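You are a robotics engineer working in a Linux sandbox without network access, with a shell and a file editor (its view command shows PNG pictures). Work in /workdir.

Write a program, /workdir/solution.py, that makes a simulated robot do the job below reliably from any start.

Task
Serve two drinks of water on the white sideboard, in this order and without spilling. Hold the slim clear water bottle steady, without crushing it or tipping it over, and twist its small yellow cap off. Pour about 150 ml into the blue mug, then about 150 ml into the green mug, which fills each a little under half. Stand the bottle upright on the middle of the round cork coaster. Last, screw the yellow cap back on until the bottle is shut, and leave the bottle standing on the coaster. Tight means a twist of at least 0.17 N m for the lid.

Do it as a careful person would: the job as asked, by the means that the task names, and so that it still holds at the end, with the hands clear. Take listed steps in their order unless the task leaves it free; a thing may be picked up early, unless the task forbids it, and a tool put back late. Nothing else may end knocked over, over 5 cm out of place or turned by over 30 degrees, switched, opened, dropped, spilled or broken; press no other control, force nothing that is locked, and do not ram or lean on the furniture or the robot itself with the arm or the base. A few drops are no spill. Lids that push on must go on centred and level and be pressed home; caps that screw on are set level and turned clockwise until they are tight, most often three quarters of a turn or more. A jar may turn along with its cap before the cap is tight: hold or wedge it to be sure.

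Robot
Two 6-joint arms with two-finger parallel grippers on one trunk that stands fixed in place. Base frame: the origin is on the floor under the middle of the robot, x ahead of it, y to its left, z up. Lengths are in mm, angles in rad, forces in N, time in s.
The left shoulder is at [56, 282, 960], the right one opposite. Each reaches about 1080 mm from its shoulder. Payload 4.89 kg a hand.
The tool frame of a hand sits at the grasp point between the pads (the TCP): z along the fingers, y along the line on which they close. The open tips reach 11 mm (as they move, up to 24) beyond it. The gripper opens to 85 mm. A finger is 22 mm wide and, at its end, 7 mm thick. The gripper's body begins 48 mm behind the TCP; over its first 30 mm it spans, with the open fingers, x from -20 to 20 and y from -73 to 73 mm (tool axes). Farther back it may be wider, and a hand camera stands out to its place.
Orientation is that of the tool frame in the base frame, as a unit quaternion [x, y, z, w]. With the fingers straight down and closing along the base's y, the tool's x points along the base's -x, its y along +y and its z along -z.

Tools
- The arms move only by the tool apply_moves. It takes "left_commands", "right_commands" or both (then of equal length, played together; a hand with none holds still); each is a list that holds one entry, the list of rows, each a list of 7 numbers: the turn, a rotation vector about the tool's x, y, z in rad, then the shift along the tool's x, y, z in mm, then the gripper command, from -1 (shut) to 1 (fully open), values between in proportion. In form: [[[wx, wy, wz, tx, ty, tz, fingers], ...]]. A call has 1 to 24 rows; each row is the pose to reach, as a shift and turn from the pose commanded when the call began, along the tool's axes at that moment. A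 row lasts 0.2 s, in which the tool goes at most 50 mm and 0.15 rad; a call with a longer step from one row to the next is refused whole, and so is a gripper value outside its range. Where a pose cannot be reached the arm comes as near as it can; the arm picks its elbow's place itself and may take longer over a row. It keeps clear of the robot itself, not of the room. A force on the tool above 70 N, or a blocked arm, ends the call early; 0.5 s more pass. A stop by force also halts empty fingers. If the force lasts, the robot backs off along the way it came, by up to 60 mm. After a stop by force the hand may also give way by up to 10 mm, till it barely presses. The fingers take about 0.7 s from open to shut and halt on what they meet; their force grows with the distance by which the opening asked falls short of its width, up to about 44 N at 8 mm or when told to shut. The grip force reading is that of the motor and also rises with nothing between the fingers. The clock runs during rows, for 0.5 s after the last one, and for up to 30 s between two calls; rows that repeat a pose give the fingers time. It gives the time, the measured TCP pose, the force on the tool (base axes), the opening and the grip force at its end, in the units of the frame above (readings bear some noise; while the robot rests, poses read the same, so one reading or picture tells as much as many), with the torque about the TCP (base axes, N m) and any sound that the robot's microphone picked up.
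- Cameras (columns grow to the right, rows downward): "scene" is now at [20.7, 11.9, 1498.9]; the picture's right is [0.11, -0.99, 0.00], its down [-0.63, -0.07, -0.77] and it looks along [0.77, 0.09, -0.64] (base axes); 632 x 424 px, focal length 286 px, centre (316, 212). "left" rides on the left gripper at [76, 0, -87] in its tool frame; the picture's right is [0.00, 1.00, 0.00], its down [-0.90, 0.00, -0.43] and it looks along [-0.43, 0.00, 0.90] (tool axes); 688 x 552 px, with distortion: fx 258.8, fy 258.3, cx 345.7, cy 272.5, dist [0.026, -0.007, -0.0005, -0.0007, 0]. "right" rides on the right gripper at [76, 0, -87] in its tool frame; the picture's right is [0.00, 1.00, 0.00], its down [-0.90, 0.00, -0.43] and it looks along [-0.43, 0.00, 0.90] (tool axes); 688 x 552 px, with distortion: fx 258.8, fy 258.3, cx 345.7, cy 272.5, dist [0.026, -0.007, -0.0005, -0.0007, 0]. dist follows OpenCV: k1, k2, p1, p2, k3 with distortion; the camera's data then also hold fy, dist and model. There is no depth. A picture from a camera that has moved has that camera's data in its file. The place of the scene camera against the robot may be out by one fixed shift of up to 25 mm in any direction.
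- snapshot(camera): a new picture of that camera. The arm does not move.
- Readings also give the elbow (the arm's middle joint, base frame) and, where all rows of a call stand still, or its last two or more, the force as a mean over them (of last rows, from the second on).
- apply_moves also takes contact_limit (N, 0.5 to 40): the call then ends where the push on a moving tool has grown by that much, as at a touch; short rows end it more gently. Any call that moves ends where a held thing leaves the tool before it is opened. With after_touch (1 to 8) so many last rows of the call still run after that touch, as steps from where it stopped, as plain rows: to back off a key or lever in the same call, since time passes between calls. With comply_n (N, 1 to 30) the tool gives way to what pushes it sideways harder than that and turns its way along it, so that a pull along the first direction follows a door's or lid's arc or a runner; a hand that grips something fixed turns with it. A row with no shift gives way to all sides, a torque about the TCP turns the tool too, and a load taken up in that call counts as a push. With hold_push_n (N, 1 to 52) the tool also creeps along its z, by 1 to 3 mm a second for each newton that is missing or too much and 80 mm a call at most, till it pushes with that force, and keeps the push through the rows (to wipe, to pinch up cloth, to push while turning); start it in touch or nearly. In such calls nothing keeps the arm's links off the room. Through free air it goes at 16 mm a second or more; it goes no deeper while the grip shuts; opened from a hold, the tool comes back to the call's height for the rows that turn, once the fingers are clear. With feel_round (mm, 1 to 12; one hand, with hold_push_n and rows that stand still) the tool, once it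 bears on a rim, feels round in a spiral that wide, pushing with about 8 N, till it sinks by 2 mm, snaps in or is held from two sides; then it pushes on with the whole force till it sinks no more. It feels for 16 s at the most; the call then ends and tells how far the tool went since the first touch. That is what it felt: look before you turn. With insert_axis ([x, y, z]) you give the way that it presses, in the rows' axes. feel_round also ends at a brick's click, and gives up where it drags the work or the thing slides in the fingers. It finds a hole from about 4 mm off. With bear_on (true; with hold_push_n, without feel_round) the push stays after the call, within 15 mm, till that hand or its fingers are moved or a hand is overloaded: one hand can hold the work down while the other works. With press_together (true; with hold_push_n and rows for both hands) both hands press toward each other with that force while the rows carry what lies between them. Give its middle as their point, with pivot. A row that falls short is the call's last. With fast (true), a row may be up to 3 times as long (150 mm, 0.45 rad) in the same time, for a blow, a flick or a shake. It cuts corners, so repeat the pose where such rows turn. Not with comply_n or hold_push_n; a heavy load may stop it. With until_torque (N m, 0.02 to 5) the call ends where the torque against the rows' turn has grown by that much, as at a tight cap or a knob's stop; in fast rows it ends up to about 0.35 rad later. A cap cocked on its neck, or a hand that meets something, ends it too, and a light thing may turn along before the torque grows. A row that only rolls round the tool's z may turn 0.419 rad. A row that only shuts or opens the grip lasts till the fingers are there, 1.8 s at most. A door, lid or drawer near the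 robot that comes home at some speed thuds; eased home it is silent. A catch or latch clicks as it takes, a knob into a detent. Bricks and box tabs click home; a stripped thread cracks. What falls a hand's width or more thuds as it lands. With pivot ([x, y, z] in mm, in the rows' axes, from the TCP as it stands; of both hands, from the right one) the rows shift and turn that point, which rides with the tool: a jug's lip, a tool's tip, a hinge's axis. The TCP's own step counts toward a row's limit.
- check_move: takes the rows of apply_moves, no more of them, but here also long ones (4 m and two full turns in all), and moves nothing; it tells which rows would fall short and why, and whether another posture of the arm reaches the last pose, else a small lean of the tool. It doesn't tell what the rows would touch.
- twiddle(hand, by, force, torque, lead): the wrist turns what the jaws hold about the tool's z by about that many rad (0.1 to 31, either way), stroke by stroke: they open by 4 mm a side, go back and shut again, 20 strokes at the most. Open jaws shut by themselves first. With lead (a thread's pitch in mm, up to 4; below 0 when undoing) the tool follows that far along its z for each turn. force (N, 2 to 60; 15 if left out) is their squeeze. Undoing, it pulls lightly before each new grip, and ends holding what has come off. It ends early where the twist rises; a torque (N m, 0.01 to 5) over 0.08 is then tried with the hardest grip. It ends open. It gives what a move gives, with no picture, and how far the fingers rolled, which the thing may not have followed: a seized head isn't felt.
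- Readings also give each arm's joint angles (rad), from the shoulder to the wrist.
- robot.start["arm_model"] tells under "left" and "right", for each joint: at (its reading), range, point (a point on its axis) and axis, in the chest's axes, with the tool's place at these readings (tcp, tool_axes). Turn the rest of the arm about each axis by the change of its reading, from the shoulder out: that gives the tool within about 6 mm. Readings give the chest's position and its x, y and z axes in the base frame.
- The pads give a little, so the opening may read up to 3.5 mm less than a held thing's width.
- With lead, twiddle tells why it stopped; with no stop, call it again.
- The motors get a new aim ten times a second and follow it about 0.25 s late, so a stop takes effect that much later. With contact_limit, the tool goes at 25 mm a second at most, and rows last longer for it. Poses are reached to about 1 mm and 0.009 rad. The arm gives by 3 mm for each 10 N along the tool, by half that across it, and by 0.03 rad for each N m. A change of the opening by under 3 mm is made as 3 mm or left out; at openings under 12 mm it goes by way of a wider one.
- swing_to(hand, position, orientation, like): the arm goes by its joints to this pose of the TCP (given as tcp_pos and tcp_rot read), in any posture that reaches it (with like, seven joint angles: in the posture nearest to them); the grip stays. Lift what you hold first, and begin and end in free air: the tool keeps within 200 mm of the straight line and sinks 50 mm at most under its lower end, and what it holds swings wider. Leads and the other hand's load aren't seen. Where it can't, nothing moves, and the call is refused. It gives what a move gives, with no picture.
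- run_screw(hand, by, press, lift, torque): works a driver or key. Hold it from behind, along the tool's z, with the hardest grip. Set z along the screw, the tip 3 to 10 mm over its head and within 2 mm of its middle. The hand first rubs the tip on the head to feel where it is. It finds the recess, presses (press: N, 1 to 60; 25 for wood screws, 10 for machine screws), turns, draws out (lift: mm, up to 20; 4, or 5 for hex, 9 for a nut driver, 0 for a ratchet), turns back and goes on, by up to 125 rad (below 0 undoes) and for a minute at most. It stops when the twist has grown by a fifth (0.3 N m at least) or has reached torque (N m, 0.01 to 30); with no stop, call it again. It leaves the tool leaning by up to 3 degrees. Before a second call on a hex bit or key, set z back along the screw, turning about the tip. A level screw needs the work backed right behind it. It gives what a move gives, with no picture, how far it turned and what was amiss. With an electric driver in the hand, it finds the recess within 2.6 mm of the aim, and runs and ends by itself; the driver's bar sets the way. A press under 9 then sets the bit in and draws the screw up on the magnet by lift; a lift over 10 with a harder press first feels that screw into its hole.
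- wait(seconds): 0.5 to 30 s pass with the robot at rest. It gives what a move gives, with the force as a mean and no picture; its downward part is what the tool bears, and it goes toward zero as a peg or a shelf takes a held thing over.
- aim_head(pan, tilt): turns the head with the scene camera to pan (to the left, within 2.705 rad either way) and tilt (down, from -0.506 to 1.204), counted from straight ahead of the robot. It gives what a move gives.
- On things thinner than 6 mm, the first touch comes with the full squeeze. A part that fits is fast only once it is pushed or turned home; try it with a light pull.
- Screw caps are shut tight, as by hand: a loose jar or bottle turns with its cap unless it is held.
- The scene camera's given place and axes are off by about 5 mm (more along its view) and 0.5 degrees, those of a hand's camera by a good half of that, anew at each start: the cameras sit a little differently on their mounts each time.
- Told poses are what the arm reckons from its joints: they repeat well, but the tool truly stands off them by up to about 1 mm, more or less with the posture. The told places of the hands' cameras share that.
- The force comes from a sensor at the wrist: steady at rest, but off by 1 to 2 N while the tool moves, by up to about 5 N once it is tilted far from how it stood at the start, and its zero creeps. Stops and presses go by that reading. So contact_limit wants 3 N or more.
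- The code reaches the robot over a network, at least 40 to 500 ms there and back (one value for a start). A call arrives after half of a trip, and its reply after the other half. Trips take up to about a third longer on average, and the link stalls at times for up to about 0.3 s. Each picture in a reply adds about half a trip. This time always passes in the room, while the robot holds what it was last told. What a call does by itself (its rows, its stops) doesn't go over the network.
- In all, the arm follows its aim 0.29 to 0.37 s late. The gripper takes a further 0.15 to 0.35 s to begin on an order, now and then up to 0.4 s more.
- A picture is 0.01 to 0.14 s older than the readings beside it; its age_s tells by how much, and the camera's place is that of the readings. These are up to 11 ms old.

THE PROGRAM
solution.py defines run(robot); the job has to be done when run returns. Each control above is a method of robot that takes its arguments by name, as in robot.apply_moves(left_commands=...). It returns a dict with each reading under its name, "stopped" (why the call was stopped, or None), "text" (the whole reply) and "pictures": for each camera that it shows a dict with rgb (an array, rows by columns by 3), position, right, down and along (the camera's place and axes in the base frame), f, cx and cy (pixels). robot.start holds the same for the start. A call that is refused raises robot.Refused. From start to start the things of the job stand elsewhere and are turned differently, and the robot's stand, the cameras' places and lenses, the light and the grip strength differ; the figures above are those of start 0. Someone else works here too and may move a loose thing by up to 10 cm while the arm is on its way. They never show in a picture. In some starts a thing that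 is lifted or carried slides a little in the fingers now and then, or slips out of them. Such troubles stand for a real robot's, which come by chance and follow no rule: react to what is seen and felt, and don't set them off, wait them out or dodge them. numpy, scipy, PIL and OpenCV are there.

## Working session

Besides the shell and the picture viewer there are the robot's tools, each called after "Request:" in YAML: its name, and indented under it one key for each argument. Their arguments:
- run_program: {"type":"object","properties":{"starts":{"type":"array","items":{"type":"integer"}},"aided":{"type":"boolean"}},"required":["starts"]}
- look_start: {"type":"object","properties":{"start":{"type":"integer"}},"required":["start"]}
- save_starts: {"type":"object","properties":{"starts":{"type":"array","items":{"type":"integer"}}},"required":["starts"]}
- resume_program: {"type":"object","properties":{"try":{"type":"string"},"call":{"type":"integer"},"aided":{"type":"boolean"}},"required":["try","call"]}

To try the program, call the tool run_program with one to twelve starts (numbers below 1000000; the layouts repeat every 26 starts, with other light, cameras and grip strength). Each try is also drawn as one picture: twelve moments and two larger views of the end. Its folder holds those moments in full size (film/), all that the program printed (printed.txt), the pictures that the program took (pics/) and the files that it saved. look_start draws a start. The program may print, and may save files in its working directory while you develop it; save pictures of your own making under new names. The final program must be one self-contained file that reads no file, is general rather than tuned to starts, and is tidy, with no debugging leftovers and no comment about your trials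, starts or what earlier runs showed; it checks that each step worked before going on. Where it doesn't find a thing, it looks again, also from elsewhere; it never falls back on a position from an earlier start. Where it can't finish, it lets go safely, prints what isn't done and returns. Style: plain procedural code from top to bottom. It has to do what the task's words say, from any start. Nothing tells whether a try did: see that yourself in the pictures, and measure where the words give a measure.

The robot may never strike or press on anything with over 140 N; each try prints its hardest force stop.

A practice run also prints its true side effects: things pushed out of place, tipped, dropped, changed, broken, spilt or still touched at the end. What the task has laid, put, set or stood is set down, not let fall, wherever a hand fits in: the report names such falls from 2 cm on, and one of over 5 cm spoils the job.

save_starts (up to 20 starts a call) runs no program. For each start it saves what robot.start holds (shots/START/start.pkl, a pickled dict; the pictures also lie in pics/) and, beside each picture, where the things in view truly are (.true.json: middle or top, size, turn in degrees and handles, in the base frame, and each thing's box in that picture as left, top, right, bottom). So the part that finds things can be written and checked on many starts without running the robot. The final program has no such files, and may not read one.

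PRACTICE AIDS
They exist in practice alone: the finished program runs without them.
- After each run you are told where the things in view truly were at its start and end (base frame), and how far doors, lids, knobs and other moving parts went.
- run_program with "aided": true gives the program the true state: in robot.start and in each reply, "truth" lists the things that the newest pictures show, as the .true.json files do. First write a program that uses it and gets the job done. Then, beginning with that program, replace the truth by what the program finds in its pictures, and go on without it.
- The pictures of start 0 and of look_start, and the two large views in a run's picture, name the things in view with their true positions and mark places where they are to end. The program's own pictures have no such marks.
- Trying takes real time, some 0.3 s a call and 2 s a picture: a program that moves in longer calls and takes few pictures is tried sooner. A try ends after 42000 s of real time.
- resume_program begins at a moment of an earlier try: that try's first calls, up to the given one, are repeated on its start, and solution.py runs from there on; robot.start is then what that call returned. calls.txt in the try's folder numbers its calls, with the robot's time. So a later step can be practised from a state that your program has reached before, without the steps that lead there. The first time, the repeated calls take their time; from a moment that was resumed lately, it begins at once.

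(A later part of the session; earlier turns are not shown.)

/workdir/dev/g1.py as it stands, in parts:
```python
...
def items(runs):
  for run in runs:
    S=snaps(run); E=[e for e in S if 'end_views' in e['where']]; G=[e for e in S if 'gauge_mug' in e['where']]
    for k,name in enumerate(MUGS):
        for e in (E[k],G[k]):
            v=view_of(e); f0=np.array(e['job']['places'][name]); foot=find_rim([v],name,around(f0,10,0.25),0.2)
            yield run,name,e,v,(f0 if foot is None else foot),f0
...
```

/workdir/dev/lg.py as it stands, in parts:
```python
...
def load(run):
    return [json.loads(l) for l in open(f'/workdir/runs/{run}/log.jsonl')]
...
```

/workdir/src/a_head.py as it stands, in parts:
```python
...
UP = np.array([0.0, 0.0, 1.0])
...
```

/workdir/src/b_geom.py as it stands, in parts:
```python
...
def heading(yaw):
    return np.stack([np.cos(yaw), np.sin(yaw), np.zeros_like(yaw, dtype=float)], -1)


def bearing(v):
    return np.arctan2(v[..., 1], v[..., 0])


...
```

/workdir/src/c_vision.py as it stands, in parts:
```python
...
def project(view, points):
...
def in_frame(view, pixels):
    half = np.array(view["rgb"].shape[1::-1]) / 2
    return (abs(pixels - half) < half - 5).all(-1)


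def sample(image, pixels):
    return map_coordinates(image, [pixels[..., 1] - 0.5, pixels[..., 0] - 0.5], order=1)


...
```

```bash
cd /workdir && cat src/f_*.py src/g_*.py src/h_*.py
```

```text
# ---------------------------------------------------------------- looking round

def look(job, hand):
    view = as_view(job["robot"].snapshot(camera=hand)["pictures"][hand])
    if job["mounts"][hand] is None and job["opening"][hand] == 85:
        job["mounts"][hand] = fit_mount(view, *tool_pose(job, hand))
    return view if job["mounts"][hand] is None else shifted(view, job["mounts"][hand])


def survey(job):
    """Find the sideboard and all that stands on it, from as many lookouts as it takes."""
    anywhere = grid(np.arange(450, 1200, 8), np.arange(-750, 750, 8), np.arange(740, 920, 10))
    views = []
    for (x, y, z), yaw, lean in LOOKOUTS:
        for hand, side in SIDE.items():
            travel(job, hand, [([x, side * y, z], down_hand(side * yaw, lean))])
        views += [look(job, hand) for hand in SIDE]
        if len(views) < 4:
            continue
        feet = [find(views, name, anywhere, True) for name in (*MUGS, "coaster")]
        if any(foot is None for foot in feet):
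            continue
        job["corner"], job["board axes"] = find_sideboard(views, np.median(feet, axis=0)[2] - 1)
        places = {name: find(views, name, whole_board(job))
                  for name in (*MUGS, "coaster", "shut bottle")}
        if all(foot is not None for foot in places.values()):
            job["places"] = places
            job["handles"] = {name: find_handle(views, name, places[name]) for name in MUGS}
            job["clutter"] = find_clutter(views, job["corner"], job["board axes"]) + tea_corner(job)
            return
    raise RuntimeError("the bottle, a mug or the coaster is not to be seen")


def track(job, views, name):
    """Find a thing again, where it was or else farther off. Tells whether it was seen."""
    old = job["places"][name]
    near, wide = around(old, 6, 1.5), whole_board(job) if name == "cap" else around(old, 120, 2.5)
    if name == "open bottle":
        feet = (find_rim(views, name, *search) for search in ((wide, 0.9), (near, 0.35)))
    else:
        feet = (find(views, name, search) for search in (near, wide))
    for foot in feet:
        if foot is not None:
            job["places"][name] = foot
            if name in MUGS and flat_distance(foot, old) > 12:
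                job["handles"][name] = find_handle(views, name, foot)
            return True
    return False


def search_from_above(job, hand, name):
    """Look for a thing with an idle hand, from either side of its last place."""
    place = aloft(job, job["places"][name])
    views = []
    for turn in (-0.5, 0.5):
        axes = down_hand(bearing(place - SHOULDER[hand]) + turn, 0.15)
        position = place - 50 * heading(bearing(axes[:, 2]))
        if not is_idle(job, OTHER[hand]):
            position[1] = SIDE[hand] * max(SIDE[hand] * position[1], way_out(job, hand))
        make_way(job, hand, [position])
        hop(job, hand, *within_reach(hand, position, axes))
        views.append(look(job, hand))
    rest(job, hand)
    return track(job, views, name)


def look_again(job, wanted=None):
    """Bring all places up to date, and tell whether any has changed.

    If the wanted thing isn't in view, the idle hands look for it from elsewhere.
    """
    names = {*MUGS, "coaster", wanted} - {None}
    before = dict(job["places"])
    views = [look(job, hand) for hand in SIDE]
    job["seen"] = {name for name in names if track(job, views, name)}
    for hand in ("right", "left"):
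        if wanted in names - job["seen"] and is_idle(job, hand):
            job["seen"] |= {wanted} if search_from_above(job, hand, wanted) else set()
    return any(flat_distance(job["places"][name], before[name]) > 12 for name in names)


def find_in_hand(job, view):
    """The bottle's foot in the frame of the hand that holds it, or None."""
    position, axes = tool_pose(job, job["holder"])
    righted = level_hand(0.0) @ axes.T
    squash = np.ones(3)
    if job["bottle"] == "open bottle":
        squash[1] = (reading(job, job["holder"], "finger_gap") + 1.2) / BOTTLE_WIDTH
    upright = dict(view, position=righted @ (view["position"] - position) / squash,
                   axes=squash[:, None] * righted @ view["axes"])
    feet = around(-UP * GRIP_HEIGHT, 24, 2, np.arange(-40, 20, 1.5))
    foot = find([upright], job["bottle"], feet, True)
    return None if foot is None else foot @ level_hand(0.0)


def measure_hold(job):
    """See how the bottle sits in the fingers. Gives the view."""
    view = look(job, job["holder"])
    hold = find_in_hand(job, view)
    need(hold is not None, "the bottle has slipped in the fingers")
    job["hold"] = hold
    return view


# ---------------------------------------------------------------- the bottle

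def reach_round_bottle(job, hand):
    """Bring a hand's open fingers round the standing bottle, from the side."""
    name = job["bottle"]
    look_again(job, name)
    make_way(job, hand, [job["places"][name]])
    rest(job, hand, level=True)
    for _ in range(4):
        need(name in job["seen"], "the bottle is not to be seen")
        foot = job["places"][name]
        yaw, room = plan_side_grip(job, hand, foot)
        need(room > 1, "there is no room for the hand beside the bottle")
        standoff, axes = foot + UP * GRIP_HEIGHT - STANDOFF * heading(yaw), level_hand(yaw)
        hop(job, hand, standoff + UP * 140, axes)
        if not look_again(job, name) and name in job["seen"]:
            need(not play(job, hand, [(standoff, axes)], contact_limit=8), "the hand met something")
            need(centre_on_bottle(job, hand), "the bottle isn't where the hand comes for it")
            return
    raise RuntimeError("the things don't stay where they are")


def centre_on_bottle(job, hand):
    """Put the grasp point on the axis of the bottle just ahead. Tells whether it was seen there."""
    name = job["bottle"]
    axes = level_hand(bearing(tool_pose(job, hand)[1][:, 2]))
    for _ in range(2):
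        feet = around(job["places"][name], 14, 1.5, np.arange(-6, 7))
        foot = find([look(job, hand)], name, feet, True)
        if foot is None:
            return False
        job["places"][name] = foot
        position, goal = tool_pose(job, hand)[0], foot + UP * GRIP_HEIGHT
        in_line = goal + axes[:, 2] * ((position - goal) @ axes[:, 2])
        travel(job, hand, [(in_line, axes), (goal, axes)], 0.3)
    return True


def grip_bottle(job, hand):
    """Close the fingers step by step, till they hold the soft bottle without crushing it."""
    for opening in (66, 57, 54):
        set_fingers(job, hand, opening)
        if opening < 60 and reading(job, hand, "grip_force") > 8:
            break
    need(reading(job, hand, "finger_gap") > opening + 0.8, "the fingers missed the bottle")
    job["holder"] = hand
    measure_hold(job)


def take_bottle(job, hand):
    """Grip the bottle. The first time, lift it a little and weigh the water in it."""
    reach_round_bottle(job, hand)
    empty = load_on(job, hand) if job["water"] is None else None
    grip_bottle(job, hand)
    if empty is not None:
        rise = job["places"][job["bottle"]][2] - job["corner"][2]
        job["corner"] = job["corner"] + UP * rise
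        for name in (*MUGS, "coaster"):
            job["places"][name] = job["places"][name] + UP * rise
        position, axes = tool_pose(job, hand)
        job["lifted"] = True
        travel(job, hand, [(position + UP * 14, axes)], 0.1)
        water = (load_on(job, hand) - empty) / 9.81e-3 - BOTTLE_GRAMS
        measure_hold(job)
        need(slide(job) < 10, "the bottle slid down while it was weighed")
        job["water"] = water


def slide(job):
    """How far the bottle was last seen to have slid or swung in the fingers."""
    return max(abs(job["hold"][0] + GRIP_HEIGHT), abs(job["hold"][2]) / 2)


def carry(job, goal, axes):
    route = plan_route(job, goal, axes)
    make_way(job, job["holder"], [position for position, _ in route])
    job["lifted"] = True
    travel(job, job["holder"], route, 0.6)


def carry_over(job, foot):
    """Carry the bottle to a place and hold it just above."""
    axes = level_hand(plan_side_grip(job, job["holder"], foot)[0])
    carry(job, foot + UP * 20 - axes @ job["hold"], axes)


def stand_nearby(job, room_for):
    """Stand the bottle on a near spot that leaves enough room, and keep hold of it."""
    hand = job["holder"]
    spot = free_spot(job, tool_pose(job, hand)[0],
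                     lambda foot: min(plan_side_grip(job, hand, foot)[1], room_for(foot)))
    need(spot is not None, "there is no free spot for the bottle")
    carry_over(job, spot)
    set_bottle_down(job, spot)


def set_bottle_down(job, foot):
    """Lower the bottle on to a place just below it, and keep hold of it."""
    hand = job["holder"]
    axes = level_hand(bearing(tool_pose(job, hand)[1][:, 2]))
    measure_hold(job)
    settle(job, hand, foot + UP * 6 - axes @ job["hold"], axes)
    lower_to_touch(job, hand, 18, 5)
    position, axes = tool_pose(job, hand)
    job["places"][job["bottle"]], job["lifted"] = position + axes @ job["hold"], False


def grip_afresh(job):
    """Let the standing bottle settle upright, and hold it again."""
    hand, job["holder"] = job["holder"], None
    set_fingers(job, hand, 70)
    set_fingers(job, hand, 85)
    need(centre_on_bottle(job, hand), "the bottle doesn't stand where it was put")
    grip_bottle(job, hand)


def release_bottle(job, hand):
    """Open the fingers and draw the hand back and up."""
    job["holder"] = None
    set_fingers(job, hand, 85)
    position, axes = tool_pose(job, hand)
    ahead = (job["places"][job["bottle"]] - position) @ axes[:, 2]
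    if is_upright(axes):
        back = np.clip(STANDOFF - ahead, 0, STANDOFF)
        travel(job, hand, [(position - back * axes[:, 2], axes)], 0.4)
    rest(job, hand)


def hold_firmly(job):
    """See to it that a hand holds the bottle as it should, and grip it anew if it has slid."""
    if job["holder"] is None:
        take_bottle(job, nearer_hand(job))
    measure_hold(job)
    if slide(job) > 4:
        stand_nearby(job, lambda foot: np.inf)
        grip_afresh(job)


def hand_over(job):
    """Pass the bottle to the other hand by standing it where both can reach it."""
    hand = job["holder"]
    stand_nearby(job, lambda foot: plan_side_grip(job, OTHER[hand], foot)[1])
    release_bottle(job, hand)
    take_bottle(job, OTHER[hand])


def stand_on_coaster(job):
    for _ in range(6):
        hold_firmly(job)
        look_again(job, "coaster")
        if plan_side_grip(job, job["holder"], job["places"]["coaster"])[1] < 5:
            hand_over(job)
        carry_over(job, job["places"]["coaster"] + UP * COASTER_HEIGHT)
        if look_again(job, "coaster"):
            continue
        need("coaster" in job["seen"], "the coaster is not to be seen")
        set_bottle_down(job, job["places"]["coaster"] + UP * COASTER_HEIGHT)
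        grip_afresh(job)
        if off_coaster(job) < 5:
            return
    raise RuntimeError("the bottle doesn't come to stand on the middle of the coaster")


def nearer_hand(job):
    return max(SIDE, key=lambda hand: min(plan_side_grip(job, hand, job["places"][job["bottle"]])[1], 5))


def off_coaster(job):
    return np.linalg.norm((job["places"][job["bottle"]] - job["places"]["coaster"])[:2])


# ---------------------------------------------------------------- pouring

def tilt_bottle(job, name, plan, start, end):
    positions, axes, _ = pour_poses(job, name, *plan, np.linspace(start, end, 20))
    travel(job, job["holder"], zip(positions, axes), 0.6)


def right_bottle(job):
    """Bring a tilted bottle upright, raising it clear of what is under it."""
    hand = job["holder"]
    position, axes = tool_pose(job, hand)
    upright = level_hand(bearing(axes[:, 2]))
    turns = axes @ rotation(np.outer(np.linspace(0, 1, 12), turn_between(axes, upright)))
    lifts = lift_needed(job, position + np.zeros((12, 3)), turns, laden_balls(job["hold"]), 10)
    if not is_upright(axes):
        travel(job, hand, zip(position + np.outer(np.maximum.accumulate(lifts.clip(0)), UP), turns))


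def aim_at_mug(job, name):
    """Bring the half tilted bottle's lip over a mug. Gives the plan of the pour."""
    look_again(job, name)
    for _ in range(5):
        hold_firmly(job)
        plan = plan_pour(job, name)
        if plan is None:
            hand_over(job)
            continue
        positions, axes, _ = pour_poses(job, name, *plan, np.linspace(0, AIM_TILT, 20))
        carry(job, positions[0], axes[0])
        if look_again(job):
            continue
        travel(job, job["holder"], zip(positions, axes), 0.6)
        foot = find_rim([measure_hold(job)], name, around(job["places"][name], 14, 0.5), 0.25)
        if foot is not None and slide(job) < 9:
            job["places"][name] = foot
            return plan
        travel(job, job["holder"], zip(positions[::-1], axes[::-1]), 0.6)
        look_again(job, name)
    raise RuntimeError(f"the bottle can't be brought over the {name}")


def tip_out(job, name, plan, amount):
    """Pour an amount in one even stream, by tilting on as fast as the bottle empties."""
    rows = int(np.clip(amount / POUR_RATE / 0.2, 4, 20))
    left = job["water"] - amount
    brink = tilt_for(job["water"] + 25, 0)
    running = tilt_for(np.linspace(job["water"], left, rows), amount / (0.2 * rows))
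    tilts = np.r_[running[0], running[0], running, running[-1] - 0.13, running[-1] - 0.26]
    tilts = np.minimum(tilts, brink + 0.11 * np.arange(1, len(tilts) + 1))
    tilt_bottle(job, name, plan, AIM_TILT, brink)
    stopped = play(job, job["holder"], zip(*pour_poses(job, name, *plan, tilts)[:2]))
    job["water"] = left
    job["served"][name] += amount
    need(not stopped, f"the pour was stopped: {stopped}")
    tilt_bottle(job, name, plan, tilts[-1], AIM_TILT)


def gauge_mug(job, name, plan):
    hand = job["holder"]
    position, axes = tool_pose(job, hand)
    look(job, hand)


def pour(job, name):
    plan = aim_at_mug(job, name)
    if job["served"][name] < DRINK - 15:
        tip_out(job, name, plan, DRINK - job["served"][name])
        gauge_mug(job, name, plan)
    tilt_bottle(job, name, plan, AIM_TILT, 0)
```

```bash
cd /workdir && cat src/i_*.py src/j_*.py; cat dev/g1.py dev/g2.py dev/rv.py dev/o_wet.py dev/o_dry.py dev/o_end.py dev/o_log.py
```

```text
# ---------------------------------------------------------------- the cap

def views_from_above(job, place, lean, half_turn):
    """Two close views of a place, from either side, with the right hand's camera."""
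    yaws = cap_yaw(place) + np.linspace(-half_turn, half_turn, 13)
    poses = list(zip(*perch(place, yaws, lean)))
    make_way(job, "right", [place])
    job["opening"]["right"] = 50
    hop(job, "right", *poses[0])
    views = [look(job, "right")]
    travel(job, "right", poses)
    return views + [look(job, "right")]


def sight_neck(job, lean, half_turn):
    """Find the axis of the standing bottle exactly, by its ring or its cap. Gives its foot."""
    foot = job["places"][job["bottle"]]
    views = views_from_above(job, foot + UP * CAP_SEAT, lean, half_turn)
    if job["bottle"] == "open bottle":
        foot = find_rim(views, "open bottle", around(foot, 14, 0.5), 0.5)
    else:
        foot = find(views, "shut bottle", around(foot, 12, 1, np.arange(-4, 5)), True)
    need(foot is not None, "the top of the bottle is not to be seen")
    return foot


def now_call_bottle(job, name):
    job["places"][name] = job["places"].pop(job["bottle"])
    job["bottle"] = name


def holds_cap(job):
    return job["opening"]["right"] < 30 and 27 < reading(job, "right", "finger_gap") < 35


def grip_cap(job, foot, yaw, lean, opening=26):
    settle(job, "right", *cap_grip(foot, yaw, lean))
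    set_fingers(job, "right", 36)
    set_fingers(job, "right", opening)
    need(holds_cap(job), "the fingers missed the cap")


def take_cap_on_bottle(job, yaw, lean, half_turn):
    """Grip the cap where it sits on the standing bottle. Gives the place of its lower edge."""
    seat = sight_neck(job, lean, half_turn) + UP * CAP_SEAT
    travel(job, "right", [cap_grip(seat + UP * 30, yaw, lean)])
    grip_cap(job, seat, yaw, lean)
    return seat


def let_go_of_cap(job):
    """Open the right hand's fingers and draw it up."""
    set_fingers(job, "right", 50)
    position, axes = tool_pose(job, "right")
    travel(job, "right", [(position + UP * 25, axes)], 0.3)


def lift_cap_off(job):
    position, axes = tool_pose(job, "right")
    poses = [(position + UP * rise, axes) for rise in range(5, 26, 5)]
    if play(job, "right", poses, contact_limit=8):
        gone = job["holder"] and find_in_hand(job, look(job, "left")) is None
        need(gone and not holds_cap(job), "the cap is still on the bottle")
    now_call_bottle(job, "open bottle")
    job["places"]["cap"] = below(job, "right")


def clear_way_to_cap(job, lean):
    """Let go of the bottle if the arm that holds it is in the right hand's way."""
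    bottle, cap = job["places"]["open bottle"], job["places"]["cap"]
    if job["holder"] and room_between_arms(job, cap, bottle, lean) < 0:
        rest(job, "right")
        release_bottle(job, "left")
    make_way(job, "right", [cap])


def put_cap_down(job):
    """Set the cap down on the sideboard, open side down."""
    need(holds_cap(job), "the cap has slipped from the fingers")
    del job["places"]["cap"]
    spot = job["places"]["cap"] = plan_cap_spot(job)
    clear_way_to_cap(job, 0.0)
    hop(job, "right", *cap_grip(spot + UP * 16, cap_yaw(spot), 0.0))
    lower_to_touch(job, "right", 26, 3)
    let_go_of_cap(job)
    job["opening"]["right"] = 85
    rest(job, "right")


def open_bottle(job):
    """Hold the bottle with the left hand, where the right one can twist its cap off."""
    if job["bottle"] == "open bottle":
        look_again(job, "cap")
        return
    if job["holder"] is None:
        take_bottle(job, "left")
        stand_nearby(job, lambda foot: room_over_cap(job, foot + UP * CAP_SEAT))
        grip_afresh(job)
    take_cap_on_bottle(job, cap_yaw(job["places"]["shut bottle"]), 0.0, 1.5)
    job["now"] = job["robot"].twiddle(hand="right", by=-12, force=25, lead=-3)
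    need("come off" in (job["now"]["stopped"] or ""), "the cap didn't come off")
    lift_cap_off(job)
    put_cap_down(job)


def cap_in_fingers(job, foot):
    """Where the held cap, expected at this foot, is seen in the frame of the right hand."""
    position, axes = tool_pose(job, "right")
    seen = find([look(job, "right")], "cap", around(foot, 6, 1))
    need(holds_cap(job) and seen is not None, "the cap doesn't sit straight in the fingers")
    return (seen - position) @ axes


def pick_cap_up(job, lean):
    """Grip the cap where it lies. Gives its place in the frame of the hand."""
    views = views_from_above(job, job["places"]["cap"], lean, 0.5)
    foot = find(views, "cap", around(job["places"]["cap"], 12, 1, np.arange(-4, 5)), True)
    need(foot is not None, "the cap isn't where the hand comes for it")
    travel(job, "right", [cap_grip(foot + UP * 30, cap_yaw(foot), lean)])
    grip_cap(job, foot, cap_yaw(foot), lean)
    return cap_in_fingers(job, foot)


def press_down(job, poses, force, **options):
    axis = -UP @ tool_pose(job, "right")[1]
    return play(job, "right", poses, hold_push_n=force, insert_axis=axis.tolist(), **options)


def set_cap_on(job, foot, yaw, lean):
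    """Fetch the cap and press it lightly over the neck. Gives the place of its lower edge."""
    hold = pick_cap_up(job, lean)
    edge = foot + UP * (LIP_HEIGHT + 4)
    above, axes = cap_grip(edge, yaw, lean)
    hop(job, "right", *perch(foot + UP * CAP_SEAT, yaw, lean))
    slid = cap_in_fingers(job, edge + tool_pose(job, "right")[0] - above) - hold
    need(np.linalg.norm(slid) < 1.8, "the cap has slid in the fingers")
    travel(job, "right", [(above + UP * 12, axes), (above, axes)], 0.6)
    settle(job, "right", above, axes)
    lower_to_touch(job, "right", 18, 3)
    for options in ({}, {"feel_round": 3}):
        press_down(job, [tool_pose(job, "right")] * 8, 7, **options)
        sunk = (above - tool_pose(job, "right")[0])[2]
        if sunk > 6.8:
            now_call_bottle(job, "shut bottle")
            del job["places"]["cap"]
            job["turned"] = 0.0
            return edge - UP * (sunk - 1)
    raise RuntimeError("the cap doesn't go over the neck")


def turned_poses(job, pivot, angle, step=0.13):
    """Poses that take the right hand by an angle round an upright axis."""
    position, axes = tool_pose(job, "right")
    turns = rotation(np.outer(np.linspace(0, angle, int(abs(angle) / step) + 2)[1:], UP))
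    return [(pivot + turn @ (position - pivot), turn @ axes) for turn in turns]


def twist(job, pivot, angle, step, push):
    """Turn the held cap clockwise while pressing it down. Tells how far, and if it came up hard."""
    axes = tool_pose(job, "right")[1]
    wound_up = np.clip(-reading(job, "right", "torque")[2], 0, TIGHT - 0.03)
    stopped = press_down(job, turned_poses(job, pivot, -angle, step), push,
                         until_torque=TIGHT - wound_up)
    need(not stopped or "torque" in stopped, stopped)
    angle = np.linalg.norm(turn_between(axes, tool_pose(job, "right")[1]))
    job["turned"] += angle
    return angle, bool(stopped)


def screw_cap_down(job, seat, yaw, lean, stroke):
    """Turn the held cap stroke by stroke. Tells whether it came up hard, in a slow twist as well.

    A bottle that the other hand can't reach is kept from turning by pressing it on the coaster.
    """
    push, opening = (4, 26) if job["holder"] else (28, 22)
    top = seat + UP * min(0.5 * job["turned"], 2)
    set_fingers(job, "right", opening)
    for _ in range(int(4 * np.pi / stroke)):
        angle, hard = twist(job, seat, stroke, 0.13, push)
        if hard and job["turned"] < 2.5:
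            travel(job, "right", turned_poses(job, seat, angle + 0.2))
            lift_cap_off(job)
            raise RuntimeError("the cap sat askew on the neck")
        if hard and twist(job, seat, 0.2, 0.01, push)[1]:
            return True
        position, axes = tool_pose(job, "right")
        give = ARM_GIVE * max(reading(job, "right", "wrist_force")[2], 0)
        play(job, "right", [(position + UP * give, axes)])
        set_fingers(job, "right", 42)
        travel(job, "right", turned_poses(job, seat, angle))
        grip_cap(job, top - UP * min(0.5 * job["turned"], 2), yaw, lean, opening)
    return False


def close_bottle(job):
    """Set the cap on and screw it down, with the left hand on the bottle if it can reach it."""
    if job["holder"] == "right":
        release_bottle(job, "right")
    seat = job["places"][job["bottle"]] + UP * CAP_SEAT
    lean, half_stroke = plan_twist(job, seat)
    yaw = cap_yaw(seat) + half_stroke
    if job["bottle"] == "open bottle":
        look_again(job, "cap")
        need("cap" in job["seen"], "the cap is not to be seen")
        clear_way_to_cap(job, lean)
        seat = set_cap_on(job, sight_neck(job, lean, half_stroke), yaw, lean)
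    else:
        seat = take_cap_on_bottle(job, yaw, lean, half_stroke)
    tight = screw_cap_down(job, seat, yaw, lean, 2 * half_stroke)
    if job["holder"] is None and nearer_hand(job) == "left":
        free_cap_hand(job)
        take_bottle(job, "left")
        seat = take_cap_on_bottle(job, yaw, lean, half_stroke)
        tight = screw_cap_down(job, seat, yaw, lean, 2 * half_stroke)
    need(tight, "the cap doesn't go tight")


# ---------------------------------------------------------------- the job

def free_cap_hand(job):
    if is_level(tool_pose(job, "right")[1]):
        return
    if holds_cap(job) and job["bottle"] == "open bottle":
        put_cap_down(job)
    elif job["opening"]["right"] < 50:
        let_go_of_cap(job)
    job["opening"]["right"] = 85
    rest(job, "right")


def free_bottle_hand(job):
    if job["lifted"] and is_holding(job, job["holder"]):
        right_bottle(job)
        stand_nearby(job, lambda foot: np.inf)
    elif job["lifted"]:
        job["places"][job["bottle"]], job["lifted"] = below(job, job["holder"]), False
    for hand in SIDE:
        if is_level(tool_pose(job, hand)[1]):
            release_bottle(job, hand)


def leave_bottle(job):
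    """Take the hands clear, and see that the shut bottle stands on the middle of the coaster."""
    for _ in range(2):
        free_cap_hand(job)
        free_bottle_hand(job)
        look_again(job, "shut bottle")
        need("shut bottle" in job["seen"], "the shut bottle is not to be seen")
        if off_coaster(job) < 12:
            return
        stand_on_coaster(job)
    raise RuntimeError("the bottle isn't on the middle of the coaster")


def attempt(job, step, *arguments):
    """Run a step, and tell whether it worked."""
    try:
        step(job, *arguments)
    except (RuntimeError, job["robot"].Refused) as trouble:
        print(f"Trouble: {trouble}")
        return False
    return True


def new_job(robot):
    return {"robot": robot, "now": robot.start, "opening": dict.fromkeys(SIDE, 85),
            "mounts": dict.fromkeys(SIDE), "places": {}, "bottle": "shut bottle", "holder": None,
            "lifted": False, "water": None, "served": dict.fromkeys(MUGS, 0.0)}


def work_through(job, steps):
    """Do the steps in turn. After a trouble, free the hands and do the step again."""
    failures = 0
    while steps and failures < TRIES:
        if attempt(job, *steps[0][1:]):
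            steps, failures = steps[1:], 0
            continue
        failures += 1
        keep_hold = job["opening"]["right"] < 30 and failures < TRIES
        if job["places"]:
            attempt(job, free_cap_hand)
        if job["places"] and not keep_hold:
            attempt(job, free_bottle_hand)
    if steps:
        print("Not done:", ", ".join(step[0] for step in steps))


STEPS = [
    ("find the things", survey),
    ("open the bottle", open_bottle),
    ("fill the blue mug", pour, "blue mug"),
    ("fill the green mug", pour, "green mug"),
    ("stand the bottle on the coaster", stand_on_coaster),
    ("screw the cap on", close_bottle),
    ("leave the bottle on the coaster", leave_bottle),
]


def run(robot):
    work_through(new_job(robot), STEPS)
exec(open('/workdir/dev/rv.py').read())
def items(runs):
  for run in runs:
    S=snaps(run); E=[e for e in S if 'end_views' in e['where']]; G=[e for e in S if 'gauge_mug' in e['where']]
    for k,name in enumerate(MUGS):
        for e in (E[k],G[k]):
            v=view_of(e); f0=np.array(e['job']['places'][name]); foot=find_rim([v],name,around(f0,10,0.25),0.2)
            yield run,name,e,v,(f0 if foot is None else foot),f0
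if __name__=='__main__':
  T=[]
  for run,name,e,v,foot,f0 in items(['024_start156','024_start157','024_start133','024_start140']):
    z=np.arange(100,0,-.25); a=bearing(foot-v['position'])+np.linspace(-1.5,1.5,120)
    P=foot+np.interp(z,[5,95],[32,35.3])[:,None,None]*heading(a)+z[:,None,None]*UP
    px=project(v,P); im=np.stack([sample(v['rgb'][...,c],px) for c in range(3)],-1)
    ok=in_frame(v,px)[:,35:85]; L=np.log(im[:,35:85]+.02); 
    d=((L[:-8]-L[8:])*(ok[:-8]&ok[8:])[...,None]).sum(1)/np.maximum((ok[:-8]&ok[8:]).sum(1),1)[:,None]; zz=z[4:-4]
    m=(zz>15)&(zz<85); k=np.where(m,d[:,0],0).argmax(); t=d[:,0]-d[:,2]; k2=np.where(m,t,0).argmax()
    far=m&(abs(zz-zz[k])>4)
    print(run[4:],name[:2],e['where'][-2][:5],(foot-f0)[:2],'z %.1f step'%zz[k],d[k].round(2).tolist(),'2nd %.2f'%d[far,0].max(),'| tint z %.1f %.3f 2nd %.3f'%(zz[k2],t[k2],t[far].max()),'n',ok[k].sum())
    t=(np.clip(im*200,0,255)).astype('uint8').copy(); t[::40,:5]=(255,0,0); T.append(np.pad(t,((0,4),(0,4),(0,0))))
  Image.fromarray(np.vstack([np.hstack(T[0::2]),np.hstack(T[1::2])])).resize((1500,808)).save('/tmp/m.png')
exec(open('/workdir/dev/rv.py').read())
def level_scores(v,p,A,hold,dr=0):
    tint=np.log(v['rgb'][...,2]+.02)-np.log(v['rgb'][...,0]+.02)
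    z=np.arange(15,175,.25); r=np.interp(z,*BOTTLE_INSIDE)+dr
    # bottle axis through the grip point and the ring
    ring=hold+[200,0,0]; c=p+np.outer((z+hold[0])/ring[0],A@ring)
    a=np.linspace(0,2*np.pi,90)
    px=project(v,c[:,None]+r[:,None,None]*heading(a)); n=2*normals_of(px)*np.sign(v['position'][2]-c[:,2])[:,None,None]
    d=sample(tint,px+n)-sample(tint,px-n)
    return z,np.tanh(d/.05).mean(1),px
if __name__=='__main__':
  T=[]
  for run in sys.argv[1:]:
    S=snaps(run); L=load(run); o=run[4:]
    for e in S:
        if e['where'][-2]!='measure_hold': continue
        i=[k for k,x in enumerate(L) if x.get('n')==e['n']][0]
        if not L[i+1].get('out'): continue
        hold=np.array(L[i+1]['out'])@level_hand(0.); p,A=pose_of(e)
        if A[2,0]<.99: continue
        v=view_of(e); R=[level_scores(v,p,A,hold,dr) for dr in (-2,-1,0,1)]; b=int(np.argmax([x[1].max() for x in R])); z,s,px=R[b]; k=s.argmax()
        o+=f" | {z[k]:.1f} r{b-2} {s[k]:.2f}/{s[abs(z-z[k])>5].max():.2f}"
        if e['where'][-3]=='grip_bottle' or e['where'][-3]=='hold_firmly':
            im=(np.clip(v['rgb']*200,0,255)).astype('uint8').copy()
            for q in px[k][::3]: cv2.circle(im,(int(q[0]),int(q[1])),1,(255,0,0),-1)
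            T.append((run,im[230:480,220:470][::-1,::-1]))
    print(o)
  rows=[[t for r,t in T if r==run][:6] for run in sys.argv[1:5]]
  Image.fromarray(np.vstack([np.hstack(r+[0*r[0]]*(6-len(r))) for r in rows])).save('/tmp/m.png')
import glob,pickle,time,json,sys,os
sys.path.insert(0,'/workdir/dev')
from lg import load,line
import cam
from PIL import Image
exec(''.join(open(f).read() for f in sorted(glob.glob('/workdir/src/*.py'))))
np.set_printoptions(precision=1,suppress=True,linewidth=200)
def snaps(run):
    S=[e for e in load(run) if e.get('call')=='snapshot']
    fs=[f for f in sorted(glob.glob(f'/workdir/runs/{run}/pics/*.png')) if not os.path.basename(f).startswith('000')]
    last=None; L=load(run)
    for e in L:
        if 'call' in e and e['call']!='snapshot': last=e['r']
        elif 'call' in e: e['now']=last
    S=[e for e in L if e.get('call')=='snapshot']
    fs=fs[-len(S):]
    M=L[[i for i,e in enumerate(L) if 'job' in e][-1]]['job']['mounts']
    for e,f in zip(S,fs): e['file']=f; e['hand']=e['args']['camera']; e['mount']=M[e['hand']]
    return S
def view_of(e,raw=False):
    v=as_view(cam.load(e['file']))
    return v if raw or e['mount'] is None else shifted(v,np.array(e['mount']))
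def pose_of(e): return tool_pose(e,e['hand'])
def upright_of(e):
    v=view_of(e); p,A=pose_of(e); R=level_hand(0.)@A.T
    return dict(v,position=R@(v['position']-p),axes=R@v['axes'])
def job_of(run,n=None):
    L=[e for e in load(run) if 'job' in e and (n is None or e['n']<=n)]
    job=dict(L[-1]['job']); job['now']=[e for e in L if e['call']!='snapshot'][-1]['r']
    for k in ("corner", "board axes", "hold"):
        if k in job: job[k] = np.array(job[k])
    for k in ("places", "handles", "mounts"):
        job[k] = {a: None if b is None else np.array(b) for a, b in job[k].items()}
    return job


# ======== development overlay: extra measurements round a wet pour
_tip_out, _tilt_bottle, _leave = tip_out, tilt_bottle, leave_bottle
def tilt_bottle(job, name, plan, start, end):
    _tilt_bottle(job, name, plan, start, end)
    if end > 1.0:
        hold = job["hold"]
        try: measure_hold(job)
        except RuntimeError: pass
        job["hold"] = hold
def tip_out(job, name, plan, amount):
    a = load_on(job, job["holder"]); w = job["water"]
    _tip_out(job, name, plan, amount)
    look(job, job["holder"])
    print(name, "water %.0f asked %.0f weighed %.0f" % (w, amount, (a - load_on(job, job["holder"])) / 9.81e-3))


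def tip_out(job, name, plan, amount):
    tilt_bottle(job, name, plan, AIM_TILT, AIM_TILT + 0.15)
    job["water"] -= amount
    job["served"][name] += amount
    tilt_bottle(job, name, plan, AIM_TILT + 0.15, AIM_TILT)


# ======== development overlay: close looks at the mugs and the bottle at the end
_leave = leave_bottle
def end_views(job):
    for name in MUGS:
        foot = job["places"][name]; hand = "left" if foot[1] > 0 else "right"
        yaw = bearing(foot - SHOULDER[hand]); axes = down_hand(yaw, 0.2)
        make_way(job, hand, [foot])
        hop(job, hand, *within_reach(hand, foot + UP * 150 + heading(yaw) * 5, axes))
        job["now"] = job["robot"].wait(seconds=0.5)
        look(job, hand)
        rest(job, hand)
def leave_bottle(job):
    _leave(job)
    try: end_views(job)
    except Exception as e: print("end views:", repr(e)[:80])
_travel = travel
def travel(job, hand, poses, pace=1.0):
    _travel(job, hand, poses, pace)
    if _where()[-1:] == ["release_bottle"] or _where()[-2:-1] == ["release_bottle"] and _where()[-1] == "travel":
        look(job, hand)


# ======== development overlay: log
import json as _json, sys as _sys, traceback as _tb, time as _time
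_LOG = []
_JOB = {}
def _where(skip=2):
    f = _sys._getframe(skip); out = []
    while f and f.f_code.co_name != "run":
        out.append(f.f_code.co_name); f = f.f_back
    return [n for n in out[::-1] if n[0] not in "<_" and n != "attempt"]
def _plain(o):
    return np.round(o, 4).tolist() if isinstance(o, (np.ndarray, np.generic)) else str(o)
def _log(**kw):
    _LOG.append(_json.dumps(kw, default=_plain))
class _Robot:
    def __init__(self, robot):
        self.r, self.start, self.Refused, self.n = robot, robot.start, robot.Refused, 0
    def __getattr__(self, name):
        def _f(**kw):
            self.n += 1
            r = getattr(self.r, name)(**kw)
            args = {k: (v[0] if "tip_out" in _where() else [len(v[0]), v[0][-1]]) if k.endswith("commands") else v for k, v in kw.items()}
            _log(n=self.n, call=name, where=_where(), args=args, r={k: v for k, v in r.items() if k not in ("pictures",)},
                 job={k: v for k, v in _JOB.get("j", {}).items() if k not in ("robot", "now")})
            return r
        return _f
def _spy(name):
    inner = globals()[name]
    def _g(*a, **k):
        out = inner(*a, **k)
        _log(fn=name, where=_where(), name=[x for x in a if isinstance(x, str)], out=out)
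        return out
    globals()[name] = _g
for _n in ("find", "load_on", "plan_pour", "plan_twist", "free_spot", "water_in_bottle", "water_in_mug"):
    if _n in globals(): _spy(_n)
_new_job, _run = new_job, run
def new_job(robot):
    _JOB["j"] = _new_job(robot); return _JOB["j"]
def run(robot):
    try:
        _run(_Robot(robot))
    except Exception as e:
        print("FAIL", repr(e)[:300], [f.name for f in _tb.extract_tb(e.__traceback__)][2:])
    open("log.jsonl", "w").write("\n".join(_LOG))
_attempt = attempt
def attempt(job, step, *a):
    def _s(job, *a):
        try: step(job, *a)
        except Exception as e:
            print("at", job["robot"].n, [f.name for f in _tb.extract_tb(e.__traceback__)][1:-1][-3:], end=" "); raise
    return _attempt(job, _s, *a)
STEPS = [(s[0], globals()[s[1].__name__], *s[2:]) for s in STEPS]
```

```bash
cd /workdir && python3 dev/g2.py 016_start53 016_start54 016_start56 016_start58 016_start64 016_start69 016_start75 016_start77 017_start101 017_start103 017_start109 017_start111 017_start112 017_start113 017_start79 017_start90 020_start39 020_start48 021_start130 024_start156 024_start157 024_start133 024_start140 2>&1 | cut -c1-200 | head -40
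```

```text
start53
start54 | 138.5 r-1 0.78/0.15 | 138.5 r-1 0.85/0.22 | 138.5 r-1 0.86/0.19 | 138.5 r-1 0.84/0.26 | 138.2 r-1 0.81/0.23 | 138.5 r-1 0.80/0.25 | 139.2 r0 0.78/0.25 | 136.8 r0 0.86/0.28 | 136.5 r0 0.70/0.
start56 | 139.0 r0 0.83/0.27 | 139.0 r0 0.80/0.29 | 139.0 r0 0.80/0.31 | 138.5 r-1 0.94/0.34 | 138.5 r-1 0.90/0.25 | 139.2 r-1 0.90/0.25 | 139.5 r0 0.85/0.31 | 139.0 r-1 0.84/0.30 | 139.0 r-1 0.76/0.3
start58 | 138.5 r-1 0.68/0.28 | 138.2 r-1 0.74/0.28 | 138.2 r-1 0.73/0.27 | 138.0 r-1 0.59/0.28 | 137.8 r-1 0.68/0.35 | 138.0 r-1 0.68/0.33 | 138.2 r-1 0.66/0.24 | 138.2 r-1 0.78/0.33 | 138.8 r-1 0.65
start64 | 138.5 r-1 0.69/0.26 | 138.2 r-1 0.62/0.22 | 138.5 r-1 0.65/0.23 | 138.8 r-1 0.62/0.23 | 138.5 r-1 0.79/0.35 | 138.8 r0 0.78/0.37 | 139.5 r0 0.72/0.29 | 139.5 r0 0.91/0.31 | 139.5 r0 0.91/0.2
start69 | 138.8 r0 0.90/0.35 | 138.5 r-1 0.88/0.26 | 138.5 r-1 0.88/0.26 | 138.5 r-1 0.95/0.24 | 138.5 r-1 0.96/0.22 | 138.8 r0 0.96/0.17 | 138.5 r-1 0.94/0.21 | 138.2 r-1 0.88/0.36 | 138.5 r0 0.89/0.
start75 | 138.2 r-1 0.88/0.22 | 138.5 r-1 0.90/0.24 | 138.5 r-1 0.90/0.28 | 138.2 r-1 0.64/0.29 | 138.2 r-1 0.82/0.34 | 137.8 r-1 0.76/0.36 | 138.0 r-1 0.85/0.27 | 138.2 r0 0.94/0.31 | 138.2 r0 0.83/0
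start77 | 138.8 r-1 0.77/0.25 | 138.8 r-1 0.76/0.23 | 139.0 r-1 0.77/0.21 | 138.5 r-1 0.76/0.17 | 138.5 r-1 0.83/0.20 | 138.8 r-1 0.77/0.18 | 139.0 r0 0.88/0.25 | 139.2 r0 0.87/0.21 | 139.5 r0 0.81/0.
start101 | 138.2 r-1 0.86/0.21 | 138.2 r-1 0.86/0.22 | 138.2 r-1 0.85/0.18 | 137.8 r-1 0.65/0.32 | 138.0 r-1 0.70/0.36 | 137.8 r-1 0.73/0.36 | 138.0 r-1 0.83/0.25 | 138.0 r-1 0.90/0.24 | 137.8 r-1 0.9
start103 | 138.8 r-1 0.79/0.21 | 138.8 r-1 0.81/0.19 | 138.8 r-1 0.78/0.23 | 138.8 r-1 0.71/0.22 | 139.0 r-1 0.74/0.20 | 139.2 r-1 0.77/0.23 | 139.0 r-1 0.63/0.42 | 139.0 r-1 0.62/0.44 | 139.2 r-1 0.7
start109 | 138.8 r0 0.79/0.22 | 138.5 r-1 0.79/0.25 | 138.8 r0 0.79/0.28 | 139.5 r0 0.73/0.24 | 138.5 r-1 0.78/0.27 | 139.0 r-1 0.78/0.22 | 139.0 r-1 0.82/0.30 | 139.2 r-1 0.67/0.31 | 142.0 r-2 0.44/0
start111 | 138.5 r-1 0.72/0.27 | 138.8 r-1 0.77/0.25 | 138.8 r-1 0.77/0.24 | 138.5 r-1 0.88/0.29 | 138.2 r-1 0.84/0.27 | 138.5 r0 0.81/0.28 | 139.2 r0 0.86/0.15 | 139.0 r0 0.68/0.31 | 139.0 r0 0.86/0.
start112 | 138.5 r-1 0.85/0.17 | 138.5 r-1 0.87/0.18 | 138.5 r-1 0.86/0.17 | 138.5 r-1 0.93/0.21 | 138.5 r-1 0.92/0.21 | 138.8 r-1 0.92/0.21 | 138.8 r-1 0.85/0.17 | 138.5 r-1 0.95/0.27 | 139.0 r-1 0.7
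start113 | 138.5 r-2 0.71/0.25 | 138.5 r-1 0.64/0.19 | 138.5 r-1 0.63/0.23 | 138.0 r-2 0.45/0.24 | 139.0 r-1 0.55/0.25 | 138.8 r-1 0.57/0.24 | 138.8 r-1 0.66/0.27 | 138.8 r-1 0.70/0.22 | 138.8 r-1 0.6
start79 | 138.2 r-1 0.81/0.39 | 138.2 r-1 0.82/0.32 | 138.2 r-1 0.82/0.35 | 138.2 r-1 0.73/0.32 | 138.5 r-1 0.60/0.31 | 138.2 r-1 0.61/0.33 | 138.2 r-1 0.72/0.49 | 138.5 r-1 0.72/0.36 | 138.5 r-1 0.57
start90 | 138.5 r-1 0.69/0.30 | 138.2 r-1 0.70/0.30 | 138.2 r-1 0.69/0.30 | 139.0 r-1 0.53/0.29 | 138.5 r-1 0.69/0.35 | 138.2 r0 0.65/0.32 | 138.2 r0 0.69/0.30 | 138.2 r0 0.82/0.33 | 138.0 r-1 0.77/0.
start39 | 138.5 r-1 0.69/0.28 | 138.8 r-1 0.69/0.24 | 138.2 r-1 0.83/0.38 | 138.0 r-1 0.76/0.36 | 138.8 r-1 0.77/0.32 | 138.5 r-1 0.83/0.32 | 138.8 r-1 0.80/0.34 | 139.0 r-1 0.71/0.34 | 138.8 r-1 0.75
start48 | 138.8 r-1 0.92/0.19 | 138.8 r-1 0.89/0.19 | 138.8 r-1 0.94/0.24 | 139.0 r-1 0.94/0.24 | 137.8 r-2 0.75/0.26 | 138.0 r-2 0.74/0.23 | 138.0 r-1 0.75/0.28 | 137.8 r-2 0.62/0.28 | 138.8 r-2 0.65
start130 | 137.8 r-1 0.63/0.31 | 137.8 r-1 0.80/0.28 | 138.0 r-1 0.79/0.27 | 138.0 r-1 0.79/0.31 | 137.8 r-1 0.78/0.30 | 138.0 r-1 0.88/0.27 | 138.5 r-1 0.87/0.22 | 138.0 r-1 0.78/0.32 | 137.8 r0 0.60
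start156 | 138.0 r-1 0.82/0.29 | 138.0 r-1 0.53/0.32 | 137.8 r-1 0.72/0.33 | 138.8 r-1 0.79/0.26 | 138.2 r-1 0.77/0.28 | 112.5 r1 0.62/0.38 | 112.5 r1 0.50/0.27 | 115.0 r-1 0.41/0.35 | 81.8 r-2 0.40/0
start157 | 138.2 r-1 0.91/0.33 | 138.5 r-1 0.93/0.38 | 138.5 r-1 0.86/0.38 | 138.2 r-1 0.86/0.44 | 138.0 r-1 0.87/0.39 | 102.8 r-2 0.93/0.48 | 102.5 r-2 0.45/0.42 | 113.2 r-2 0.47/0.44 | 111.0 r1 0.45
start133 | 138.5 r0 0.72/0.24 | 138.5 r0 0.72/0.26 | 138.0 r-1 0.56/0.27 | 138.2 r-1 0.72/0.33 | 138.5 r-1 0.72/0.32 | 114.2 r-1 0.43/0.38 | 115.5 r-2 0.46/0.28 | 115.0 r-2 0.43/0.26 | 114.8 r-2 0.37/
start140 | 138.8 r-1 0.64/0.22 | 139.0 r-1 0.65/0.25 | 139.0 r0 0.65/0.18 | 138.5 r0 0.62/0.22 | 138.5 r0 0.61/0.23 | 138.2 r-1 0.62/0.28 | 113.8 r-1 0.43/0.37 | 110.8 r1 0.36/0.25 | 113.5 r-1 0.40/0.
Traceback (most recent call last):
  File "/workdir/dev/g2.py", line 29, in <module>
    Image.fromarray(np.vstack([np.hstack(r+[0*r[0]]*(6-len(r))) for r in rows])).save('/tmp/m.png')
                                              ~^^^
IndexError: list index out of range
```

```bash
cd /workdir && cat > dev/g3.py <<'EOF'
exec(open('/workdir/dev/g1.py').read().split("if __name__")[0])
def level(v,foot,r,half=.6):
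    z=np.arange(88,8,-.25); a=bearing(foot-v['position'])+np.linspace(-half,half,41)
    px=project(v,foot+r*heading(a)+z[:,None,None]*UP)
    t=sample(np.log(v['rgb'][...,2]+.02)-np.log(v['rgb'][...,0]+.02),px)
    ok=in_frame(v,px); s=(np.tanh((t[8:]-t[:-8])/.08)*(ok[8:]&ok[:-8])).mean(1); zz=z[4:-4]; k=s.argmax()
    w=np.clip(s-.6*s[k],0,None)*(abs(zz-zz[k])<3)
    return (w@zz)/w.sum(),s[k],s[abs(zz-zz[k])>5].max()
if __name__=='__main__':
  for run,name,e,v,foot,f0 in items(['024_start156','024_start157','024_start133','024_start140']):
    c=v['position']-foot
    print(run[4:],name[:2],e['where'][-2][:5],'cam %.0f %.0f'%(np.hypot(*c[:2]),c[2]),' '.join('r%.0f: %.1f (%.2f/%.2f)'%(r,*level(v,foot,r)) for r in (32,33,34,35)))
EOF
python3 dev/g3.py | head -20; cat shots/0/*scene*.true.json 2>/dev/null | head -c 1500; ls shots/0
```

```text
start156 bl end_v cam 84 216 r32: 58.6 (0.72/0.14) r33: 57.1 (0.72/0.14) r34: 55.7 (0.71/0.14) r35: 54.3 (0.71/0.14)
start156 bl gauge cam 92 194 r32: 56.7 (0.92/0.17) r33: 55.5 (0.92/0.18) r34: 54.4 (0.91/0.17) r35: 53.2 (0.91/0.16)
start156 gr end_v cam 85 220 r32: 48.5 (0.64/0.13) r33: 47.0 (0.63/0.12) r34: 45.4 (0.63/0.12) r35: 43.9 (0.63/0.12)
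start156 gr gauge cam 91 198 r32: 47.1 (0.83/0.10) r33: 45.9 (0.80/0.10) r34: 44.6 (0.79/0.11) r35: 43.3 (0.78/0.11)
start157 bl end_v cam 86 221 r32: 41.4 (0.63/0.03) r33: 39.8 (0.63/0.03) r34: 38.2 (0.63/0.02) r35: 36.6 (0.63/0.02)
start157 bl gauge cam 96 195 r32: 38.3 (0.71/0.18) r33: 37.0 (0.70/0.19) r34: 35.8 (0.70/0.20) r35: 34.5 (0.67/0.20)
start157 gr end_v cam 84 220 r32: 51.2 (0.62/0.06) r33: 49.7 (0.62/0.05) r34: 48.2 (0.62/0.05) r35: 46.7 (0.61/0.05)
start157 gr gauge cam 93 189 r32: 48.2 (0.89/0.09) r33: 47.0 (0.89/0.08) r34: 45.9 (0.88/0.08) r35: 44.7 (0.88/0.08)
start133 bl end_v cam 86 218 r32: 60.9 (0.64/0.09) r33: 59.5 (0.63/0.09) r34: 58.1 (0.63/0.08) r35: 56.7 (0.63/0.08)
start133 bl gauge cam 92 207 r32: 59.4 (0.79/0.08) r33: 58.1 (0.79/0.08) r34: 56.9 (0.78/0.08) r35: 55.7 (0.76/0.07)
start133 gr end_v cam 85 220 r32: 47.1 (0.67/0.13) r33: 45.6 (0.67/0.13) r34: 44.0 (0.67/0.13) r35: 42.5 (0.67/0.14)
start133 gr gauge cam 92 193 r32: 44.4 (0.82/0.10) r33: 43.1 (0.82/0.09) r34: 41.8 (0.80/0.09) r35: 40.6 (0.80/0.08)
start140 bl end_v cam 120 221 r32: 45.6 (0.58/0.12) r33: 44.3 (0.58/0.12) r34: 43.1 (0.58/0.12) r35: 41.9 (0.57/0.11)
start140 bl gauge cam 97 185 r32: 44.8 (0.83/0.11) r33: 43.6 (0.83/0.11) r34: 42.5 (0.80/0.11) r35: 41.3 (0.80/0.11)
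start140 gr end_v cam 86 222 r32: 52.5 (0.60/0.14) r33: 51.0 (0.59/0.14) r34: 49.6 (0.59/0.14) r35: 48.0 (0.58/0.14)
start140 gr gauge cam 98 184 r32: 49.6 (0.80/0.09) r33: 48.6 (0.80/0.09) r34: 47.5 (0.80/0.09) r35: 46.4 (0.80/0.09)
pics
start.pkl
```

```bash
cd /workdir && cat > /tmp/v.py <<'EOF'
exec(open('/workdir/dev/g3.py').read().split("if __name__=='__main__':\n  for run")[0])
T=[]
for run,name,e,v,foot,f0 in items(['024_start157','024_start140']):
    c=project(v,foot+UP*75).astype(int); im=np.pad(v['rgb'],((200,200),(200,200),(0,0)))[c[1]+100:c[1]+300,c[0]+100:c[0]+300]
    T.append(cv2.resize(np.clip((im-.35)*330,0,255).astype('uint8'),(400,400),interpolation=cv2.INTER_CUBIC))
Image.fromarray(np.vstack([np.hstack(T[:4]),np.hstack(T[4:])])).save('/tmp/m.png')
EOF
python3 /tmp/v.py | head; python3 -c "
import json,glob
f=glob.glob('/workdir/shots/0/pics/*.true.json'); d=json.load(open(f[0])); print(json.dumps(d)[:1500])" | head
```

```text
{"time_s": 0.0, "things": [{"name": "still water bottle", "centre": [723.0, 71.0, 928.0], "size": [64.0, 64.0, 213.0], "yaw": 88.0, "tilt": 0, "foot_top_z": [822.0, 1035.0], "box": [311, 188, 332, 243]}, {"name": "mug", "centre": [912.0, 233.0, 869.0], "size": [116.0, 78.0, 95.0], "yaw": -156.0, "tilt": 0, "foot_top_z": [822.0, 917.0], "handles": [[863.0, 211.0, 877.0]], "box": [271, 171, 293, 202]}, {"name": "mug", "centre": [925.0, -143.0, 869.0], "size": [116.0, 78.0, 95.0], "yaw": 79.0, "tilt": 0, "foot_top_z": [822.0, 917.0], "handles": [[936.0, -90.0, 877.0]], "box": [368, 178, 402, 210]}, {"name": "coaster", "centre": [751.0, -55.0, 825.0], "size": [100.0, 100.0, 6.0], "yaw": -15.0, "tilt": 0, "foot_top_z": [822.0, 828.0], "box": [344, 223, 374, 244]}, {"name": "lid", "centre": [723.0, 71.0, 1032.0], "size": [32.0, 32.0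, 13.0], "yaw": 88.0, "tilt": 0, "foot_top_z": [1025.0, 1038.0], "box": [316, 180, 327, 190]}]}
```

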